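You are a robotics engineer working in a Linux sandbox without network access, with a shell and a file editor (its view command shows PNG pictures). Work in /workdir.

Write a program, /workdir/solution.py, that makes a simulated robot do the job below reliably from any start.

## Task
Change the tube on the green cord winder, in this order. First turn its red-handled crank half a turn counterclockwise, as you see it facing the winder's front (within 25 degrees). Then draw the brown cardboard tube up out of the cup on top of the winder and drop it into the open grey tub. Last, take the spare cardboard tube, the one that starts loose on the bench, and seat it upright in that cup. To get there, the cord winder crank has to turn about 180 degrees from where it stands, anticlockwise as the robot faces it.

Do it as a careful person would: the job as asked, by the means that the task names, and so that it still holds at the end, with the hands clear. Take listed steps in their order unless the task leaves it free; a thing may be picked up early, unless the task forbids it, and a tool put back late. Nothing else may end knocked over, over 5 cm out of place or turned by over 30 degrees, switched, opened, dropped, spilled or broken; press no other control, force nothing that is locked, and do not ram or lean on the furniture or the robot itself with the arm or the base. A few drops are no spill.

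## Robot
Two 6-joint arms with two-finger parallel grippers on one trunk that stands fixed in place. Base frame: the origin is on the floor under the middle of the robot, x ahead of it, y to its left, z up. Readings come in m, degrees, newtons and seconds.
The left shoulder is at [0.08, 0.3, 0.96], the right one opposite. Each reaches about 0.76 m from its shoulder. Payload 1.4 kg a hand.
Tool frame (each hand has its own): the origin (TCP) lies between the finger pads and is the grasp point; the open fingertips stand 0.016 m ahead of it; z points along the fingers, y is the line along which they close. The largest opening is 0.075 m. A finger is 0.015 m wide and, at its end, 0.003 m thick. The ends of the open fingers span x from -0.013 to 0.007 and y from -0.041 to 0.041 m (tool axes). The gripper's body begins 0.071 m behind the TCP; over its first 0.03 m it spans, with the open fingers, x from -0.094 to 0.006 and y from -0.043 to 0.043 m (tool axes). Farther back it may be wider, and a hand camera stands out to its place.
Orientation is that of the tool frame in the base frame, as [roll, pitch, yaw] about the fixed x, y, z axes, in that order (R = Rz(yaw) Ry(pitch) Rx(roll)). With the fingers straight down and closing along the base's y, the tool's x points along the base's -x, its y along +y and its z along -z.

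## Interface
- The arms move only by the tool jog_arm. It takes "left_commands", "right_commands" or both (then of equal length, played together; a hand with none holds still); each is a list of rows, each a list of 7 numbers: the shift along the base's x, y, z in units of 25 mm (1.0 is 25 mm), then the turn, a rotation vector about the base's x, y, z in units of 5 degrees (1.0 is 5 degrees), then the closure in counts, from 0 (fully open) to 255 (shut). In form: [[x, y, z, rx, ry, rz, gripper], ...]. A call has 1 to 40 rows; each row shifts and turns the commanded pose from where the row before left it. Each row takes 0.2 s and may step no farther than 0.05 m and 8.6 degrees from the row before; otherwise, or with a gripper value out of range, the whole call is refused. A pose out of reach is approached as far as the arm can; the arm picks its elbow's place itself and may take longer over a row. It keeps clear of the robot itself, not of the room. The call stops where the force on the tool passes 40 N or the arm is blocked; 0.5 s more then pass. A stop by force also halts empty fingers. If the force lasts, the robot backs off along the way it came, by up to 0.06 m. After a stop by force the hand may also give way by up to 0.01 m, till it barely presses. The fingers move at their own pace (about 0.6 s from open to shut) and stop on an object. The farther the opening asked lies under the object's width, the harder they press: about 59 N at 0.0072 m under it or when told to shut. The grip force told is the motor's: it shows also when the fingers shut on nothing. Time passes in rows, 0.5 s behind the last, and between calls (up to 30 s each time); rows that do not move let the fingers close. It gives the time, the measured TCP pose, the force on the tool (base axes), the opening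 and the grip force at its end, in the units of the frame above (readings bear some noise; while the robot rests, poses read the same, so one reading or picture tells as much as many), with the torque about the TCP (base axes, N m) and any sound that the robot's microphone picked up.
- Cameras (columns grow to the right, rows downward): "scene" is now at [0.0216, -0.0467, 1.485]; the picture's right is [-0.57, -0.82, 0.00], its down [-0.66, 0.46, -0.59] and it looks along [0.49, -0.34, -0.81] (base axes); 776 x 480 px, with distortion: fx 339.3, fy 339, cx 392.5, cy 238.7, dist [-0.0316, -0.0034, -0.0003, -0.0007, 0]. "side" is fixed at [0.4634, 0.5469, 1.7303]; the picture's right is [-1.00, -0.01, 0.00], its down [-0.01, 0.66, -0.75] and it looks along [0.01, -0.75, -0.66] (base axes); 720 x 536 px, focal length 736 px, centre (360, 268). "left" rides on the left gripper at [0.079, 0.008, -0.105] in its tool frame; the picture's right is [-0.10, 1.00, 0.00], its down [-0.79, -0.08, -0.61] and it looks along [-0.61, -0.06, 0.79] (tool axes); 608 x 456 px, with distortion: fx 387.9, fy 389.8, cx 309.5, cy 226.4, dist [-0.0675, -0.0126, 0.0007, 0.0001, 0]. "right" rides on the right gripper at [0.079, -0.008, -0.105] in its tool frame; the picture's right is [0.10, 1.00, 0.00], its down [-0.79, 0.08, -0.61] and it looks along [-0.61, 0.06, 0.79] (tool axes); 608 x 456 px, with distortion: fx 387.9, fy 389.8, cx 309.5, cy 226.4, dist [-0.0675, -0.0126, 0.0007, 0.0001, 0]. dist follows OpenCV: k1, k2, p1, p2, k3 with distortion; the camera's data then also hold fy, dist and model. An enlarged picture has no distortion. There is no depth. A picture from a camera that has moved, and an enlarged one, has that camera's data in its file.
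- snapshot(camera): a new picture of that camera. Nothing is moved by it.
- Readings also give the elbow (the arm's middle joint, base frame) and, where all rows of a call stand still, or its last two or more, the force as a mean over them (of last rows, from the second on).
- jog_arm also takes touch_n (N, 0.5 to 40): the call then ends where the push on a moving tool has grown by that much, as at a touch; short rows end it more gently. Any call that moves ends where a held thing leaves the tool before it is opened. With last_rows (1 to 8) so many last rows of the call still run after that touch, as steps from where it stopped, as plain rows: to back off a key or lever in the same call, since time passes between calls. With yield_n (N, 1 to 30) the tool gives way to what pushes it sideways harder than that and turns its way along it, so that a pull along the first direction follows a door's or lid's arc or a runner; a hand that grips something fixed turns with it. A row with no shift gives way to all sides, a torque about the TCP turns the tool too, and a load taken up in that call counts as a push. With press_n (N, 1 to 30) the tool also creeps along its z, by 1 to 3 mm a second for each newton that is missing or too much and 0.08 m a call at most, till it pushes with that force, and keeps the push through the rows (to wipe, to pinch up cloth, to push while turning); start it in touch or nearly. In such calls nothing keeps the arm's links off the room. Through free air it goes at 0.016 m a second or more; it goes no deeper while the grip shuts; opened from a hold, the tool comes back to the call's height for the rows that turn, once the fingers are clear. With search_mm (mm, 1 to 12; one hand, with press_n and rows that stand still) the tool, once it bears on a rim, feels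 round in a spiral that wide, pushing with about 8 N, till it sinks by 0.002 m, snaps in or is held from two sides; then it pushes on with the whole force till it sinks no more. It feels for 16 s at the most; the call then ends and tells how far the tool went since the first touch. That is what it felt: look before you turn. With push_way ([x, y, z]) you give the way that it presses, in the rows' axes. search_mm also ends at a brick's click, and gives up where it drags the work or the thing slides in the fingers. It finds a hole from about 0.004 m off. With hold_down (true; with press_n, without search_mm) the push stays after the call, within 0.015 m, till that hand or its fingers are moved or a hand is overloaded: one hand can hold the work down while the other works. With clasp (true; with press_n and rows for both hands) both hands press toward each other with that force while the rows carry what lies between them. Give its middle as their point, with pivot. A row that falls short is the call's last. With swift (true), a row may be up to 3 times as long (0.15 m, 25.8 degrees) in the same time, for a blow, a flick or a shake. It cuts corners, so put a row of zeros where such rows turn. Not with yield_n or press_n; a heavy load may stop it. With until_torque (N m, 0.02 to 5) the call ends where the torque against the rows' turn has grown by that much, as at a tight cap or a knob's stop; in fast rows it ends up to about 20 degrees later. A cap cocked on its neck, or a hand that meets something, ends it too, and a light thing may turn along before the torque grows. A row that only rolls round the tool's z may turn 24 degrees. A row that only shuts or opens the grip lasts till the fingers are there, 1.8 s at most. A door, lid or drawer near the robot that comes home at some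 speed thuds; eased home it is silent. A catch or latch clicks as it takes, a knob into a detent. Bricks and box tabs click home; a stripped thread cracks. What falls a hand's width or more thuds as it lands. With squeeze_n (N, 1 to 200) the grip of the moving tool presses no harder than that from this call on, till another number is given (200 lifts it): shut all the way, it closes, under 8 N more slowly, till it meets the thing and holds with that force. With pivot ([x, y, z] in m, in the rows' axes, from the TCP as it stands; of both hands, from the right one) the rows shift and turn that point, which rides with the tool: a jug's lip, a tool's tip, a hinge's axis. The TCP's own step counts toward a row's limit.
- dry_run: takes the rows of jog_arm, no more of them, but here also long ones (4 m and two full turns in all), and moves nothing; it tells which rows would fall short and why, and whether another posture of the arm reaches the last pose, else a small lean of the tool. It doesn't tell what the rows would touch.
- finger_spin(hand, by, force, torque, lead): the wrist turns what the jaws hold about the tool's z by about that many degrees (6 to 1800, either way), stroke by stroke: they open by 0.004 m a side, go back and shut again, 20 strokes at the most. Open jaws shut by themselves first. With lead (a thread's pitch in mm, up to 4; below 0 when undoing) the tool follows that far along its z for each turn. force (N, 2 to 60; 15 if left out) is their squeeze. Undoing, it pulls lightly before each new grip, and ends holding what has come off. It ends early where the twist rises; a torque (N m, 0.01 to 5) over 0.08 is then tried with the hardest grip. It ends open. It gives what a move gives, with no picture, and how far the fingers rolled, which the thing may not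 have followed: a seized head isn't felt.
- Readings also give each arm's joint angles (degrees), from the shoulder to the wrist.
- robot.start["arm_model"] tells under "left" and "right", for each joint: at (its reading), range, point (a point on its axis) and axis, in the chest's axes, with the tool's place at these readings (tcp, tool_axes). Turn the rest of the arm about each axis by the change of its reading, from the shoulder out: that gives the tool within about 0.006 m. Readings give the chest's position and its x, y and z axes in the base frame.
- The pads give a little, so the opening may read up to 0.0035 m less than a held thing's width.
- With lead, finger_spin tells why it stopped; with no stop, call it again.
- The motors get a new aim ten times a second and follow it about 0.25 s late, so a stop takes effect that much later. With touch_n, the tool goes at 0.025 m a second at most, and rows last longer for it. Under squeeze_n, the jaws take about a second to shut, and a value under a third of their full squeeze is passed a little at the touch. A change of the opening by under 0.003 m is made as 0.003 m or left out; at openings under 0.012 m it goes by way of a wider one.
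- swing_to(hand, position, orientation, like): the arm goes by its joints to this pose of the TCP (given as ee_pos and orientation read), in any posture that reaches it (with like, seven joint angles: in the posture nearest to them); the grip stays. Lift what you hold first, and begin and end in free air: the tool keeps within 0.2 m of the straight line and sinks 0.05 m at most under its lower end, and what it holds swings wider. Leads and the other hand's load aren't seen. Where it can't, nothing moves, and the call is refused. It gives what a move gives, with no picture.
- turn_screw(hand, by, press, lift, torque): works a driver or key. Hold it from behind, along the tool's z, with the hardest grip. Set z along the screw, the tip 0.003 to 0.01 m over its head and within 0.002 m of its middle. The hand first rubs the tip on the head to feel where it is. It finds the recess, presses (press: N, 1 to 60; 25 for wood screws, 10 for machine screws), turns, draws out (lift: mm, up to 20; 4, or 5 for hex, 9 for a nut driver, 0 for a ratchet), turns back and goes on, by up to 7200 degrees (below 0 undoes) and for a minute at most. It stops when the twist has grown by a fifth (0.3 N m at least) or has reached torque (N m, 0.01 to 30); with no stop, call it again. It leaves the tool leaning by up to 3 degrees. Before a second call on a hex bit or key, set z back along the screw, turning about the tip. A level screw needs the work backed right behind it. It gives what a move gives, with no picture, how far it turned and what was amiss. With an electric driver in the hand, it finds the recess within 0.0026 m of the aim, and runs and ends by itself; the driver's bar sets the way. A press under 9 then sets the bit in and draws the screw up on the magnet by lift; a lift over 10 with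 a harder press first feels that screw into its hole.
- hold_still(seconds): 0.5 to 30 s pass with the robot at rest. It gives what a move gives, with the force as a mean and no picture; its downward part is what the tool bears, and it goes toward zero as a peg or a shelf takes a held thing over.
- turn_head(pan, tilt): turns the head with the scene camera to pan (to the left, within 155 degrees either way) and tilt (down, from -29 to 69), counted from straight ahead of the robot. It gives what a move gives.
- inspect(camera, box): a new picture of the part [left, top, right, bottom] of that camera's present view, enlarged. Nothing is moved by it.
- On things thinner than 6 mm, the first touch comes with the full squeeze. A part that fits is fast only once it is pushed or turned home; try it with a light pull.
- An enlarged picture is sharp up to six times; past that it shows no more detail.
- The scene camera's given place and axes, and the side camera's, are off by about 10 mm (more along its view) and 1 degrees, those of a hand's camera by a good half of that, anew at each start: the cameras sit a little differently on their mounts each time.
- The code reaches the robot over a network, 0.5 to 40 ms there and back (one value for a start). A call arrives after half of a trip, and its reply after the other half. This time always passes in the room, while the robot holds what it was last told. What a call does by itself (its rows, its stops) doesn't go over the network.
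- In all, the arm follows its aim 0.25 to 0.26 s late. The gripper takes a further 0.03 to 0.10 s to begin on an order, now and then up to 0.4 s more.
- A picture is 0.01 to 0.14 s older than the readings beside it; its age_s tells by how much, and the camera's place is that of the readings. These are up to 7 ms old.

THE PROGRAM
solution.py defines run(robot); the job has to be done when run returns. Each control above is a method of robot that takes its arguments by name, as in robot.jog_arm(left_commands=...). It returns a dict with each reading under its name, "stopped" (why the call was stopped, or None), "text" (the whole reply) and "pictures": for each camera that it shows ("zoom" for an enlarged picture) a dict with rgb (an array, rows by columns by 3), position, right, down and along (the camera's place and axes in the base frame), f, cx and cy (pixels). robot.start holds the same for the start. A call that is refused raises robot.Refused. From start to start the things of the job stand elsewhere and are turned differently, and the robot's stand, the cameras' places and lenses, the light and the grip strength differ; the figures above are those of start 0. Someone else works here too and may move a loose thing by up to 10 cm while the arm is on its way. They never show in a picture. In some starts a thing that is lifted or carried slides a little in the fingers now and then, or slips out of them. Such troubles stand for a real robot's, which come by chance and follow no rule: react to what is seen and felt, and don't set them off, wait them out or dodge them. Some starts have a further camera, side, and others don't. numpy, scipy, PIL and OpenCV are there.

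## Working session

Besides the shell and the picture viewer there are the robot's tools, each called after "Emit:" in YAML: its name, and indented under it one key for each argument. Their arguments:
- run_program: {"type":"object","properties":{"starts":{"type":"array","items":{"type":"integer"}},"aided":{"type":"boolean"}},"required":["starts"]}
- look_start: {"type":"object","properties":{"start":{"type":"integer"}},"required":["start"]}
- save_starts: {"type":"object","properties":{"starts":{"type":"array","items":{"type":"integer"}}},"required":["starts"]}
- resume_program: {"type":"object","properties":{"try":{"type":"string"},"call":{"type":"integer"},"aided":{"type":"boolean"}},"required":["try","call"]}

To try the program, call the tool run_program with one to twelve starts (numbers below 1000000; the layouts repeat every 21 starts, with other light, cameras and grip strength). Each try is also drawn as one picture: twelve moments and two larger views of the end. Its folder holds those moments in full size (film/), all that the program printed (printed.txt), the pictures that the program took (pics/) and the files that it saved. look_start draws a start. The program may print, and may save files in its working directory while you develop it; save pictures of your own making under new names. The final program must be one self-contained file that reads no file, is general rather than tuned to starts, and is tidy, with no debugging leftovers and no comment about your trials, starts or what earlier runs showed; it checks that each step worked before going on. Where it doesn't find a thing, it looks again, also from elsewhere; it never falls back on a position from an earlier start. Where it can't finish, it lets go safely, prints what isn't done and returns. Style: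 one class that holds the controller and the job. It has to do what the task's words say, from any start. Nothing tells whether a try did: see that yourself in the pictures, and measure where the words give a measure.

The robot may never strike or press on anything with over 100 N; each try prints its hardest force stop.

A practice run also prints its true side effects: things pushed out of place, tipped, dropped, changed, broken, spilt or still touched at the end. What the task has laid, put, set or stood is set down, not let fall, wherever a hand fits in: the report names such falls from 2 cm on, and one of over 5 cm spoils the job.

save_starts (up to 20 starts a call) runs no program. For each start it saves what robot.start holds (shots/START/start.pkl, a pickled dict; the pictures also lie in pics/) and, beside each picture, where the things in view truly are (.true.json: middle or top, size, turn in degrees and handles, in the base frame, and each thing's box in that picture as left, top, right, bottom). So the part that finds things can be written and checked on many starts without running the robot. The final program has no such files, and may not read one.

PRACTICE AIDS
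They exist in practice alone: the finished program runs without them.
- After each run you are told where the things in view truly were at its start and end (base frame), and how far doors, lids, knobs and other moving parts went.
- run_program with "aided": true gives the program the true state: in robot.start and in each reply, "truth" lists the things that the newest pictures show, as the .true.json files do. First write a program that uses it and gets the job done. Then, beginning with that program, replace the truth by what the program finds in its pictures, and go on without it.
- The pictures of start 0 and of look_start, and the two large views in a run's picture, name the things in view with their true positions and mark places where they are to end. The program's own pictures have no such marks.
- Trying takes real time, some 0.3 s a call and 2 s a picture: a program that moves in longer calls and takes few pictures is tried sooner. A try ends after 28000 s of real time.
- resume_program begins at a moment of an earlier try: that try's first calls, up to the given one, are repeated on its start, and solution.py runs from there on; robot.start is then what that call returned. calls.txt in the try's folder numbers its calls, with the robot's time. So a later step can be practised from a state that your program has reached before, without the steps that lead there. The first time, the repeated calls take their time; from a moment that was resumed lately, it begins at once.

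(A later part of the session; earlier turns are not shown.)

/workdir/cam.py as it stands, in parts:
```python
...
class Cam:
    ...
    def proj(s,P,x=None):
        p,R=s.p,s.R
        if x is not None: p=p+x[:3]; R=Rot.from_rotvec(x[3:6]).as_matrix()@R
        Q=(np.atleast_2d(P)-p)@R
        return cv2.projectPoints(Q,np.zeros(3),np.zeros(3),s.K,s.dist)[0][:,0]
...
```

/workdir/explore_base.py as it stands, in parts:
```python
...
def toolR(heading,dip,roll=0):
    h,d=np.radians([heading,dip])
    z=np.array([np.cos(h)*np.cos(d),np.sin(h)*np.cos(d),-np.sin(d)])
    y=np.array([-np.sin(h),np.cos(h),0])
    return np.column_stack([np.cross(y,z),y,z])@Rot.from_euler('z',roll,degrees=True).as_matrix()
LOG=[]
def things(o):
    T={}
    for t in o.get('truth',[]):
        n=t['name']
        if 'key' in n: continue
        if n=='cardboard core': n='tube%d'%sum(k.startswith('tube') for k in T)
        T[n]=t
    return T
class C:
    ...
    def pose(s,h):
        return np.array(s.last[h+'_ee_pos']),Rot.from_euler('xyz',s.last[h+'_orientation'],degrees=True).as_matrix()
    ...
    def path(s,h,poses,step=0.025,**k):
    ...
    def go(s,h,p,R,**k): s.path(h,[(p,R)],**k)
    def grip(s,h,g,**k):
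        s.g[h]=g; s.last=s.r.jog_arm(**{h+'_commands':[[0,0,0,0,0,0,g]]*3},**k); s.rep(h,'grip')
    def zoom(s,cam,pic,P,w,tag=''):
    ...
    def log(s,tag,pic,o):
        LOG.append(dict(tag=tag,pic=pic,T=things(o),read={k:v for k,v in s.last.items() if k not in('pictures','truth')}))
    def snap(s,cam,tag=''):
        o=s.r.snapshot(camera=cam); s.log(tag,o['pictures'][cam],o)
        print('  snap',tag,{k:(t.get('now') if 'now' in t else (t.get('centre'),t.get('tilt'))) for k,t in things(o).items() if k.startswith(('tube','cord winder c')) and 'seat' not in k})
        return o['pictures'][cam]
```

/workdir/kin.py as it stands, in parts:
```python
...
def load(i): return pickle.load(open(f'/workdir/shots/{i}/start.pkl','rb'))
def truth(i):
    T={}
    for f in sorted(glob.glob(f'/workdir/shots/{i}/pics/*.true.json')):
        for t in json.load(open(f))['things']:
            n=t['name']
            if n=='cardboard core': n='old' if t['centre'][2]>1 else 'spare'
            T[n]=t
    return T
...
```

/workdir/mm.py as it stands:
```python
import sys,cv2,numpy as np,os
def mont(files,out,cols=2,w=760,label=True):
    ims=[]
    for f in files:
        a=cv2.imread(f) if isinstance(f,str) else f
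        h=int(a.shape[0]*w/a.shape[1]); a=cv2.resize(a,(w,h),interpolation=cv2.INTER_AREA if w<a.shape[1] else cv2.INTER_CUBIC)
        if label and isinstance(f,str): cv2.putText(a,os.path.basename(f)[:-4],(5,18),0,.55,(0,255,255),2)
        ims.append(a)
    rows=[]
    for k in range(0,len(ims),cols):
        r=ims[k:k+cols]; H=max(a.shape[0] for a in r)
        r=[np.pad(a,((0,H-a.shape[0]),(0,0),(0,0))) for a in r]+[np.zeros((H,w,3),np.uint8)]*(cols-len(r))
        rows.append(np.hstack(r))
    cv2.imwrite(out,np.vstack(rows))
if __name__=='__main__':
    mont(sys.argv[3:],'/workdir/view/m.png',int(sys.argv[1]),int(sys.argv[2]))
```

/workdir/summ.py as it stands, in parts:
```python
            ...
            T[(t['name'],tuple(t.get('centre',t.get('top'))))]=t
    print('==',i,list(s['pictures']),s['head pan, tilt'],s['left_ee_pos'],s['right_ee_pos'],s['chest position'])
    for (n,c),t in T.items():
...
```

View /workdir/view/m.png

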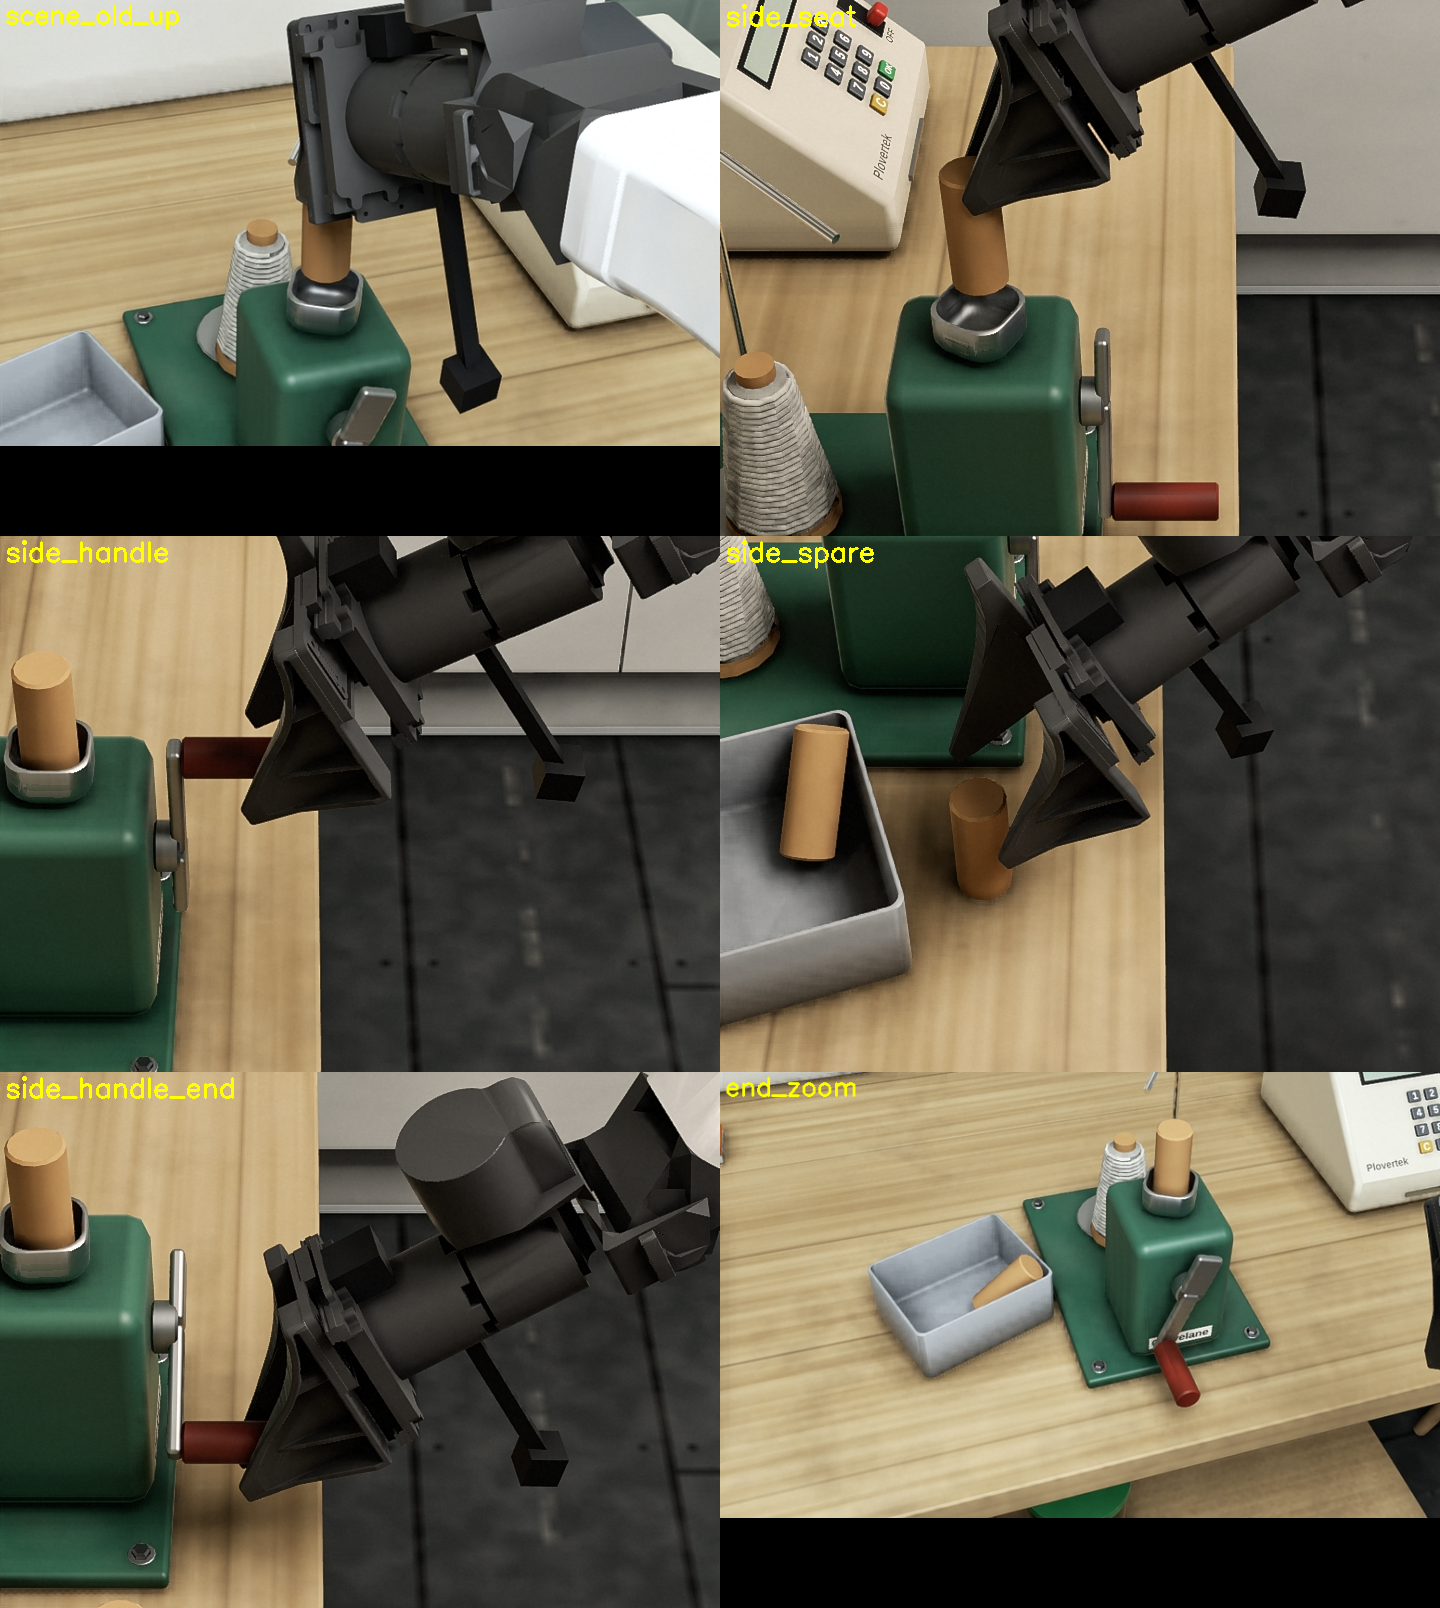

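```bash
cd /workdir; cat > t2.py <<'E'
from cam import *; from kin import load,truth; import pickle
from mm import mont
L={e['tag']:e for e in pickle.load(open('runs/004_start0/log.pkl','rb'))}
def feats(rgb):
    a=cv2.GaussianBlur(rgb.astype(np.float32),(0,0),1.0)+4
    l=np.log(a); return l[...,0]-l[...,1], l[...,1]-l[...,2]
ims=[]
for t in ['spare_far','spare_at','survey_zoom','scene_old_up']:
    rgb=L[t]['pic']['rgb']; rg,gb=feats(rgb)
    for f in (np.clip((rg-0.0)/0.5,0,1),np.clip((rg-0.35*gb+0.05)/0.3,0,1)):
        ims.append(cv2.applyColorMap((f*255).astype(np.uint8),cv2.COLORMAP_TURBO))
mont(ims,'view/m.png',4,400)
for i in range(0,40,2):
    s=load(i); p=s['pictures']['scene']; rgb=p['rgb']; rg,gb=feats(rgb); c=Cam(p)
    Ts=json.load(open(f'shots/{i}/pics/000_scene.true.json'))['things']; out=[]
    for t in Ts:
        if t['name'] in('cardboard core','tag tub','cord winder crank') and 'box' in t:
            x0,y0,x1,y1=t['box']; u,v=(x0+x1)//2,(y0+y1)//2
            out.append((t['name'][:4],rgb[v,u].tolist(),round(float(rg[v,u]),2),round(float(gb[v,u]),2)))
    cup=np.array(truth(i)['cord winder cup seat']['top'])
    P=np.array([[cup[0]+dx,cup[1]+dy,.86] for dx in np.linspace(-.1,.3,20) for dy in np.linspace(.1,.35,20)])
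    uv=c.proj(P).astype(int); w=np.median(rgb[uv[:,1],uv[:,0]],axis=0); 
    a,b=rg[uv[:,1],uv[:,0]],gb[uv[:,1],uv[:,0]]; m=b>np.median(b)-.12
    print(i,'wood',w,np.percentile(a[m],[5,50,95]).round(2),np.percentile(b[m],[5,50,95]).round(2),out[1:])
E
python3 t2.py
```

```text
0 wood [202. 185. 147.] [-0.16  0.09  0.13] [0.18 0.26 0.31] [('card', [208, 174, 117], 0.17, 0.39), ('tag ', [177, 186, 193], -0.05, -0.04), ('card', [203, 165, 106], 0.2, 0.42)]
2 wood [176.  141.   98.5] [0.17 0.22 0.25] [0.32 0.36 0.4 ] [('card', [175, 123, 73], 0.33, 0.5), ('tag ', [153, 146, 142], 0.05, 0.03), ('card', [159, 107, 64], 0.38, 0.49)]
4 wood [144. 116.  82.] [0.19 0.23 0.26] [0.32 0.37 0.42] [('card', [151, 106, 64], 0.34, 0.49), ('tag ', [126, 122, 120], 0.03, 0.01), ('card', [149, 103, 60], 0.36, 0.53)]
6 wood [200. 179. 142.] [0.08 0.11 0.14] [0.2  0.25 0.3 ] [('card', [201, 162, 110], 0.21, 0.38), ('tag ', [193, 200, 210], -0.03, -0.05), ('card', [200, 158, 104], 0.24, 0.41)]
8 wood [168. 145. 106.] [0.1  0.14 0.18] [0.28 0.33 0.38] [('card', [170, 130, 82], 0.26, 0.45), ('tag ', [152, 155, 156], -0.02, -0.0), ('card', [157, 114, 70], 0.3, 0.47)]
10 wood [129.  108.   73.5] [0.16 0.19 0.21] [0.37 0.41 0.46] [('card', [135, 99, 57], 0.3, 0.53), ('tag ', [111, 116, 112], -0.04, 0.04), ('card', [127, 90, 52], 0.33, 0.54)]
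12 wood [177. 154. 113.] [0.11 0.14 0.17] [0.28 0.32 0.36] [('card', [182, 142, 90], 0.25, 0.44), ('tag ', [173, 178, 180], -0.03, -0.01), ('card', [172, 130, 81], 0.28, 0.45)]
14 wood [171.  135.   88.5] [0.21 0.24 0.27] [0.39 0.43 0.47] [('card', [181, 127, 72], 0.35, 0.54), ('tag ', [158, 150, 139], 0.05, 0.07), ('card', [161, 109, 60], 0.38, 0.56)]
16 wood [169. 138.  92.] [0.18 0.22 0.26] [0.38 0.43 0.48] [('card', [177, 126, 73], 0.33, 0.54), ('tag ', [155, 150, 141], 0.03, 0.06), ('card', [167, 117, 65], 0.35, 0.57)]
18 wood [172.5 151.  116. ] [0.09 0.13 0.17] [0.22 0.27 0.32] [('card', [177, 139, 93], 0.23, 0.4), ('tag ', [165, 166, 170], -0.01, -0.02), ('card', [171, 132, 85], 0.26, 0.42)]
20 wood [162.5 146.  112. ] [0.07 0.11 0.15] [0.24 0.3  0.36] [('card', [167, 135, 87], 0.21, 0.43), ('tag ', [150, 161, 166], -0.07, -0.03), ('card', [163, 126, 80], 0.25, 0.44)]
22 wood [165.  132.5  94.5] [0.18 0.23 0.27] [0.33 0.38 0.42] [('card', [170, 118, 71], 0.36, 0.5), ('tag ', [139, 134, 130], 0.04, 0.02), ('card', [156, 108, 65], 0.37, 0.5)]
24 wood [165.  144.  107.5] [0.1  0.14 0.18] [0.27 0.33 0.38] [('card', [168, 130, 81], 0.25, 0.46), ('tag ', [152, 158, 162], -0.04, -0.02), ('card', [164, 122, 72], 0.29, 0.49)]
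26 wood [181. 160. 116.] [0.09 0.13 0.18] [0.27 0.34 0.41] [('card', [185, 146, 90], 0.23, 0.47), ('tag ', [160, 163, 159], -0.02, 0.03), ('card', [181, 139, 84], 0.26, 0.5)]
28 wood [161.  144.5 111. ] [0.07 0.11 0.14] [0.22 0.28 0.32] [('card', [173, 139, 95], 0.21, 0.39), ('tag ', [151, 157, 168], -0.05, -0.06), ('card', [152, 119, 75], 0.24, 0.42)]
30 wood [177. 152. 122.] [0.12 0.16 0.21] [0.22 0.28 0.35] [('card', [180, 138, 85], 0.26, 0.43), ('tag ', [149, 148, 151], 0.0, -0.02), ('card', [173, 129, 79], 0.29, 0.46)]
32 wood [154. 130.  96.] [0.12 0.17 0.22] [0.28 0.34 0.39] [('card', [158, 118, 73], 0.29, 0.47), ('tag ', [140, 138, 138], 0.01, -0.01), ('card', [134, 94, 54], 0.35, 0.51)]
34 wood [207. 169. 121.] [0.18 0.21 0.27] [0.28 0.35 0.41] [('card', [217, 164, 99], 0.28, 0.49), ('tag ', [194, 176, 165], 0.1, 0.06), ('card', [208, 149, 86], 0.33, 0.53)]
36 wood [167. 149. 109.] [0.08 0.11 0.16] [0.26 0.32 0.37] [('card', [172, 139, 87], 0.21, 0.45), ('tag ', [140, 147, 150], -0.05, -0.01), ('card', [162, 124, 76], 0.26, 0.47)]
38 wood [198.  165.  114.5] [0.14 0.18 0.25] [0.32 0.37 0.43] [('card', [202, 151, 88], 0.29, 0.5), ('tag ', [187, 180, 174], 0.03, 0.03), ('card', [198, 144, 85], 0.32, 0.52)]
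```

View /workdir/view/m.png

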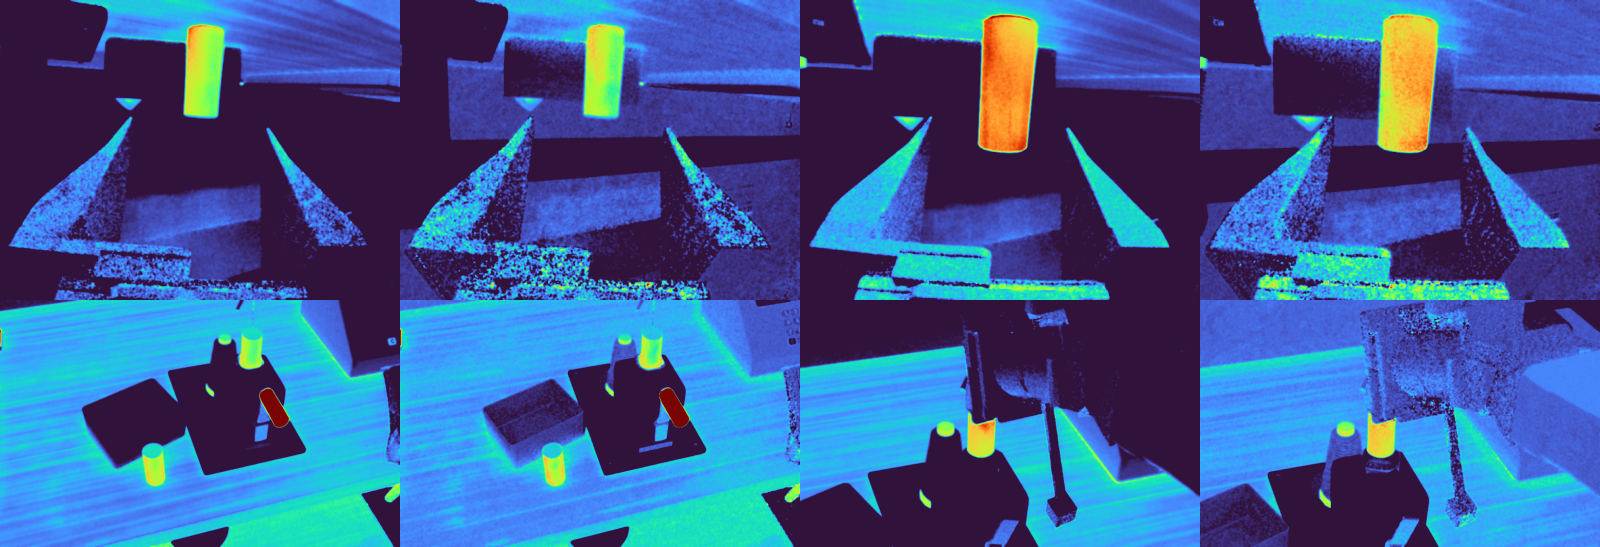

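```bash
cd /workdir; cat >> explore_base.py <<'E'
    def settle(s,h,p,R,tol=0.001,n=6):
        out=[]
        for i in range(n):
            q,Q=s.pose(h); e=np.array(p)-q; out.append((e*1000).round(1).tolist())
            if np.linalg.norm(e)<tol: break
            rv=Rot.from_matrix(R@Q.T).as_rotvec(degrees=True)*0
            s.last=s.r.jog_arm(**{h+'_commands':[[float(v) for v in [*(e/0.025),*(rv/5),s.g[h]]]]})
            s.cmd[h]=(s.cmd[h][0]+e,s.cmd[h][1])
        print('   settle',out)
def RX(a): return Rot.from_euler('x',-a,degrees=True).as_matrix()
def crank(c,cup,strokes=((0,90,-55),(90,180,-70)),dip=25):
    r='right'; piv=cup+[-.10,0,-.05]; R=toolR(0,dip)
    at=lambda a: piv+.062*np.array([0,np.sin(np.radians(a)),np.cos(np.radians(a))])
    for k,(a0,a1,rho) in enumerate(strokes):
        if k==0:
            c.go(r,at(a0)+[-.08,0,0],R); c.snap(r,'handle_far')
            c.go(r,at(a0)+[-.06,0,0],RX(rho)@R); c.snap(r,'handle_far_rolled')
        c.go(r,at(a0),RX(rho)@R,step=.012); c.settle(r,at(a0),RX(rho)@R,tol=.002); c.snap(r,'handle_at%d'%k)
        c.grip(r,255,squeeze_n=25)
        c.path(r,[(at(a),RX(rho+a-a0)@R) for a in np.arange(a0+5,a1+1,5)])
        c.snap(r,'stroke%d'%k)
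        c.grip(r,70); c.snap(r,'open%d'%k)
    p,Q=c.cmd[r]
    c.go(r,p+[-.08,0,0],Q,step=.012); c.snap(r,'handle_back')
E
cat explore_base.py > solution.py; cat >> solution.py <<'E'
def run(robot):
    try: job(robot)
    finally: pickle.dump(LOG,open('log.pkl','wb'))
def job(robot):
    c=C(robot); T=things(robot.start); r='right'
    cup=np.array(T['cord winder cup seat']['top'])
    c.go('left',[0.25,0.38,0.98],toolR(0,80))
    c.path(r,[([0.33,-0.33,0.90],toolR(0,90)),([0.33,-0.36,1.08],toolR(0,50))])
    robot.turn_head(pan=-10,tilt=48); pic=c.snap('scene','survey')
    P=np.array([.33,-.0,1.12]); ray=P-pic['position']; ray/=np.linalg.norm(ray)
    z=np.cross([0,0,1],ray); z/=np.linalg.norm(z); 
    y=-ray; Ry=np.column_stack([np.cross(y,z),y,z]); x=ray; Rx=np.column_stack([x,np.cross(z,x),z])
    c.go(r,P,toolR(70,10))
    for tag,R in (('gy',Ry),('gx',Rx)):
        c.go(r,P,R); c.zoom('scene',pic,P-.08*z-.02*R[:,0],.14,tag)
    c.snap(r,'fingers_open')
    c.grip(r,150); c.zoom('scene',pic,P-.08*z,.14,'gx_half'); c.snap(r,'fingers_half')
    c.grip(r,0)
    c.go(r,[0.33,-0.25,1.08],toolR(0,25))
    c.snap(r,'f0')
    for g in (100,200,0):
        c.grip(r,g); c.snap(r,'f%d'%g)
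    crank(c,cup)
    R=toolR(5,33); g=cup+[-.05,0,.1]
    c.path(r,[(cup+[-.18,0,.08],toolR(0,30)),(g+[0,0,.01],R)])
    for d in ([0,0,0],[0,0,-.005],[0,.002,-.005],[0,-.002,-.005],[0.002,-.002,-.005],[-.002,-.002,-.01],[-.002,-.002,-.015],[-.002,-.002,-.02]):
        c.settle(r,g+d,R,tol=.0007,n=8)
    c.go(r,[0.25,-0.42,1.05],toolR(0,50))
    c.zoom('scene',pic,cup+[0,0,-.05],0.13,'end_winder_zoom')
E
```

```text
(no output)
```

Emit:
run_program:
  starts: [0]
  aided: true

```text
start 0: the program ran to its end; ended at 100 s after 94 calls; force stops 0; side effects: none; picture: runs/005_start0/film.png
truly, at the start (base frame, m): cord winder crank middle [0.511, -0.25, 0.997], turned to -0.0 degrees (shut 0.0, open 360.0); cardboard core middle [0.59, -0.25, 1.051], turned 180.0 degrees; tag tub middle [0.655, -0.072, 0.89], turned 109.0 degrees; cardboard core middle [0.548, -0.084, 0.895], turned -82.0 degrees; cord winder cup seat top [0.59, -0.25, 1.015], turned -90.0 degrees; cord winder cup middle [0.59, -0.25, 1.021], turned to -0.0 degrees (shut 0.0, open 360.0); bare screen middle [0.7, 0.3, 0.871], turned -90.0 degrees; cone of draw cord middle [0.716, -0.25, 0.933], turned -180.0 degrees; ticket printer clear key middle [0.699, -0.589, 0.928], slid to -0.0 (shut 0.0, open 0.002); ticket printer seven key middle [0.713, -0.589, 0.941], slid to -0.0 (shut 0.0, open 0.002); ticket printer zero key middle [0.699, -0.61, 0.928], slid to -0.0 (shut 0.0, open 0.002); ticket printer four key middle [0.727, -0.589, 0.954], slid to -0.0 (shut 0.0, open 0.002); ticket printer eight key middle [0.713, -0.61, 0.941], slid to -0.0 (shut 0.0, open 0.002); ticket printer ok key middle [0.699, -0.631, 0.928], slid to -0.0 (shut 0.0, open 0.002)
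truly, at the end (base frame, m): cord winder crank middle [0.511, -0.247, 0.933], turned to -175.5 degrees (shut 0.0, open 360.0); cardboard core middle [0.59, -0.25, 1.051], turned 13.0 degrees; tag tub middle [0.655, -0.072, 0.89], turned 109.0 degrees; cardboard core middle [0.548, -0.084, 0.895], turned -82.0 degrees; cord winder cup seat top [0.59, -0.25, 1.015], turned 103.0 degrees; cord winder cup middle [0.59, -0.25, 1.021], turned to -526.5 degrees (shut 0.0, open 360.0)
truly, parts that move: cord winder crank turns from 0 (shut) to 360 (open) degrees: -0 at the start, -175.5 to -0 on the way, -175.5 at the end; cord winder cup turns from 0 (shut) to 360 (open) degrees: -0 at the start, -526.5 to -0 on the way, -526.5 at the end; ticket printer clear key slides from 0 (shut) to 2 (open) mm: -0 at the start, -0 to -0 on the way, -0 at the end; ticket printer seven key slides from 0 (shut) to 2 (open) mm: -0 at the start, -0 to -0 on the way, -0 at the end; ticket printer zero key slides from 0 (shut) to 2 (open) mm: -0 at the start, -0 to -0 on the way, -0 at the end; ticket printer four key slides from 0 (shut) to 2 (open) mm: -0 at the start, -0 to -0 on the way, -0 at the end; ticket printer eight key slides from 0 (shut) to 2 (open) mm: -0 at the start, -0 to -0 on the way, -0 at the end; ticket printer ok key slides from 0 (shut) to 2 (open) mm: -0 at the start, -0 to -0 on the way, -0 at the end
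, -0.084, 0.895], 0), 'cord winder cup': -265.9}
r go [ 0.49  -0.188  0.965] err [1.2 0.9 2.9] [-0.3 -0.1 -0.1] None F [0.8, 0.4, 2.9] gap 0.0548 0.0 t 49.1 []
   settle [[-1.2, -0.9, -2.9], [-0.1, 0.2, -0.3]]
  snap handle_at1 {'cord winder crank': -88.6, 'tube0': ([0.59, -0.25, 1.051], 0), 'tube1': ([0.548, -0.084, 0.895], 0), 'cord winder cup': -265.9}
r grip [ 0.489 -0.189  0.962] err [ 0.1 -1.  -1.7] [ 0.   0.5 -0.3] None F [-1.8, 0.7, 0.5] gap 0.022 23.6 t 52.8 []
r go [ 0.49  -0.25   0.903] err [-5.2  3.4 -5.1] [1.2 1.3 0.6] None F [-4.3, 0.2, 1.5] gap 0.0217 21.9 t 57.0 []
  snap stroke1 {'cord winder crank': -175.4, 'tube0': ([0.59, -0.25, 1.051], 0), 'tube1': ([0.548, -0.084, 0.895], 0), 'cord winder cup': -526.3}
r grip [ 0.49  -0.25   0.903] err [-3.5  2.4 -3.2] [0.5 0.8 0.5] None F [-2.9, -0.2, 1.8] gap 0.0548 0.1 t 58.3 []
  snap open1 {'cord winder crank': -175.5, 'tube0': ([0.59, -0.25, 1.051], 0), 'tube1': ([0.548, -0.084, 0.895], 0), 'cord winder cup': -526.5}
r go [ 0.41  -0.25   0.903] err [4.  0.3 0.9] [-0.1 -0.3  0.2] None F [4.0, 0.5, -0.8] gap 0.0548 0.1 t 60.3 []
  snap handle_back {'cord winder crank': -175.5, 'tube0': ([0.59, -0.25, 1.051], 0), 'tube1': ([0.548, -0.084, 0.895], 0), 'cord winder cup': -526.5}
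r go [ 0.54  -0.25   1.125] err [-1.9  0.5  0.6] [ 0.3 -0.5 -0.3] None F [-7.8, 0.2, -7.1] gap 0.0548 0.0 t 63.7 []
   settle [[1.9, -0.5, -10.6], [-0.0, 0.8, -3.1], [-0.5, 0.2, -0.2]]
   settle [[-0.5, 0.2, -5.2], [-0.6, 0.5, 2.6], [-0.7, -0.4, 2.7], [-0.5, 0.0, 2.3], [-0.2, -0.2, -1.1], [-0.2, -0.2, -1.2], [-0.5, 0.4, -1.3], [-0.3, 0.2, -0.2]]
   settle [[-0.3, 2.2, -0.2], [0.4, 0.5, 0.6], [0.4, 0.4, 0.6], [0.4, 0.4, 0.6], [0.1, -0.2, 0.6]]
   settle [[0.1, -4.2, 0.6], [0.1, -1.8, 0.3], [-0.0, -0.9, 0.4], [-0.0, 0.0, 0.4]]
   settle [[2.0, 0.0, 0.4], [1.1, 0.0, -3.0], [0.7, 0.5, -3.1], [-0.4, 0.3, -2.9], [0.2, 0.3, 2.6], [-0.0, 0.3, 2.4], [-0.5, -0.6, -0.5], [-0.5, 0.2, -0.7]]
   settle [[-4.4, 0.0, -5.7], [-1.6, -0.6, 7.8], [-0.5, 0.8, 3.2], [-0.4, 0.0, -0.9], [-0.3, -0.4, -1.1], [-0.2, -0.1, -1.3], [0.2, 0.2, -1.6], [1.2, 0.8, 1.0]]
   settle [[1.0, -0.4, -3.9], [-0.5, -0.2, -4.2], [-0.0, -0.6, 2.3], [-0.1, 0.3, 2.1], [-0.2, 0.2, 1.7], [-0.1, 0.5, 0.0]]
   settle [[-0.1, 0.5, -5.0], [-0.6, -0.2, -5.2], [0.8, 0.2, 2.0], [0.7, 0.2, 2.1], [0.4, -0.7, -0.1], [-0.6, 0.4, -2.8], [-0.6, 0.2, -2.8], [0.1, -0.3, 2.2]]
r go [ 0.25 -0.42  1.05] err [ 2.5 -2.6  1.1] [-0.4 -0.4 -0. ] None F [0.1, -0.8, -0.3] gap 0.0548 0.1 t 100.0 []
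```

```bash
cd /workdir; d=$(ls -d runs/*|tail -1); head -36 $d/printed.txt | cut -c1-200 | sed 's/cord winder //g; s/.tube0.*cup/cup/'; cat > t3.py <<'E'
from cam import *; import pickle,sys
from mm import mont
L={e['tag']:e for e in pickle.load(open(sys.argv[1]+'/log.pkl','rb'))}
ims=[]
for t,(i,j) in (('gy',(0,2)),('gx',(1,2)),('gx_half',(1,2))):
    e=L[t]; c=Cam(e['pic']); p=np.array(e['read']['right_ee_pos']); R=Rot.from_euler('xyz',e['read']['right_orientation'],degrees=True).as_matrix()
    u,v=np.meshgrid(np.arange(-.28,.04,.0004),np.arange(-.15,.13,.0004))
    P=p+u[...,None]*R[:,j]+v[...,None]*R[:,i]
    uv=c.proj(P.reshape(-1,3)).reshape(*u.shape,2).astype(np.float32)
    a=cv2.remap((255*(c.rgb/255.)**.6).astype(np.uint8)[...,::-1].copy(),uv[...,0],uv[...,1],cv2.INTER_LINEAR)
    for k in range(-28,4,2):
        X=int((k*.01+.28)/.0004); cv2.line(a,(X,0),(X,700),(0,255,255) if k==0 else (200,100,0)); cv2.putText(a,str(k),(X,12),0,.45,(0,0,255))
    for k in range(-14,13,2):
        Y=int((k*.01+.15)/.0004); cv2.line(a,(0,Y),(800,Y),(0,255,255) if k==0 else (200,100,0)); cv2.putText(a,str(k),(0,Y),0,.45,(0,0,255))
    ims.append(a)
mont(ims[:2],'view/m.png',2,800)
E
python3 t3.py $d
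```

```text
l go [0.25 0.38 0.98] err [ 2.5 -0.6 -0.1] [ 0.5 -0.1 -0. ] None F [5.0, -1.2, 3.3] gap 0.0751 0.1 t 2.2 []
r go [ 0.33 -0.36  1.08] err [-0.8  0.6 -4.5] [ 0.   0.9 -0.2] None F [1.5, -1.0, -0.1] gap 0.0751 0.0 t 4.9 []
  snap survey {'crank': -0.0, cup': -0.0}
r go [ 0.33 -0.    1.12] err [-1.8 -2.5 -3.8] [-0.5  1.  -0.5] None F [-2.9, -2.2, -1.7] gap 0.0751 0.1 t 9.8 []
r go [ 0.33 -0.    1.12] err [-0.8  1.   4.2] [ 0.2 -0.7  0. ] None F [1.1, 0.5, 3.0] gap 0.0751 0.1 t 12.4 []
r go [ 0.33 -0.    1.12] err [2.1 0.8 0.3] [-0.4  0.3  0.1] None F [2.4, 0.9, 0.7] gap 0.0751 0.1 t 16.0 []
  snap fingers_open {'crank': -0.0, cup': -0.0}
r grip [ 0.33 -0.    1.12] err [ 1.5  0.3 -1.5] [-0.3  0.2  0. ] None F [0.7, -0.5, -0.8] gap 0.0313 0.1 t 17.4 []
  snap fingers_half {'crank': -0.0, cup': -0.0}
r grip [ 0.33 -0.    1.12] err [ 1.3  0.5 -2.1] [-0.4  0.4  0.1] None F [2.0, -0.5, -1.1] gap 0.0748 0.0 t 19.0 []
r go [ 0.33 -0.25  1.08] err [ 0.2  1.1 -1.2] [-0.2  0.1  0.4] None F [-1.2, 0.2, -3.8] gap 0.0748 0.0 t 23.4 []
  snap f0 {'crank': -0.0, cup': -0.0}
r grip [ 0.33 -0.25  1.08] err [ 0.2  1.2 -1.1] [-0.2  0.1  0.4] None F [-0.2, 1.0, -1.8] gap 0.0458 0.0 t 24.8 []
  snap f100 {'crank': -0.0, cup': -0.0}
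r grip [ 0.33 -0.25  1.08] err [ 0.6  0.  -1.2] [-0.   0.1  0.1] None F [0.4, 0.9, -1.9] gap 0.0157 0.1 t 26.1 []
  snap f200 {'crank': -0.0, cup': -0.0}
r grip [ 0.33 -0.25  1.08] err [ 0.7  0.  -1.1] [-0.   0.1  0.2] None F [-1.1, 1.2, -1.9] gap 0.0751 0.0 t 27.7 []
  snap f0 {'crank': -0.0, cup': -0.0}
r go [ 0.41  -0.25   1.027] err [-0.6 -0.3  3.8] [ 0.3 -0.4 -0.1] None F [-0.3, 2.1, 3.9] gap 0.0751 0.0 t 29.1 []
  snap handle_far {'crank': -0.0, cup': -0.0}
r go [ 0.43  -0.25   1.027] err [-0.2 -0.2  2.2] [-0.2 -0.   0.3] None F [-1.2, 0.8, 2.7] gap 0.0751 0.1 t 31.6 []
  snap handle_far_rolled {'crank': -0.0, cup': -0.0}
r go [ 0.49  -0.25   1.027] err [-3.7 -0.9 -3. ] [0.  0.8 0.5] None F [-4.1, -1.1, -1.1] gap 0.0751 0.1 t 33.2 []
   settle [[3.7, 0.9, 3.0], [-1.6, 0.4, -3.7], [-2.1, 0.4, -3.5], [-0.3, 0.0, 0.5]]
  snap handle_at0 {'crank': -0.0, cup': -0.0}
r grip [ 0.49  -0.248  1.023] err [ 0.2 -2.7 -2.3] [-0.1  0.6 -0.3] None F [-0.1, -0.7, 0.5] gap 0.022 23.5 t 39.4 []
r go [ 0.49  -0.188  0.965] err [-2.5  1.1 -0.1] [0.3 1.2 0.7] None F [-2.5, -1.7, 1.1] gap 0.0217 22.5 t 43.5 []
  snap stroke0 {'crank': -88.6, cup': -265.9}
r grip [ 0.49  -0.188  0.965] err [-0.9  1.9  1.6] [0.6 0.5 0.6] None F [-0.5, 0.3, 2.4] gap 0.0548 0.1 t 44.9 []
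  snap open0 {'crank': -88.6, cup': -265.9}
r go [ 0.49  -0.188  0.965] err [1.2 0.9 2.9] [-0.3 -0.1 -0.1] None F [0.8, 0.4, 2.9] gap 0.0548 0.0 t 49.1 []
   settle [[-1.2, -0.9, -2.9], [-0.1, 0.2, -0.3]]
  snap handle_at1 {'crank': -88.6, cup': -265.9}
r grip [ 0.489 -0.189  0.962] err [ 0.1 -1.  -1.7] [ 0.   0.5 -0.3] None F [-1.8, 0.7, 0.5] gap 0.022 23.6 t 52.8 []
r go [ 0.49  -0.25   0.903] err [-5.2  3.4 -5.1] [1.2 1.3 0.6] None F [-4.3, 0.2, 1.5] gap 0.0217 21.9 t 57.0 []
  snap stroke1 {'crank': -175.4, cup': -526.3}
```

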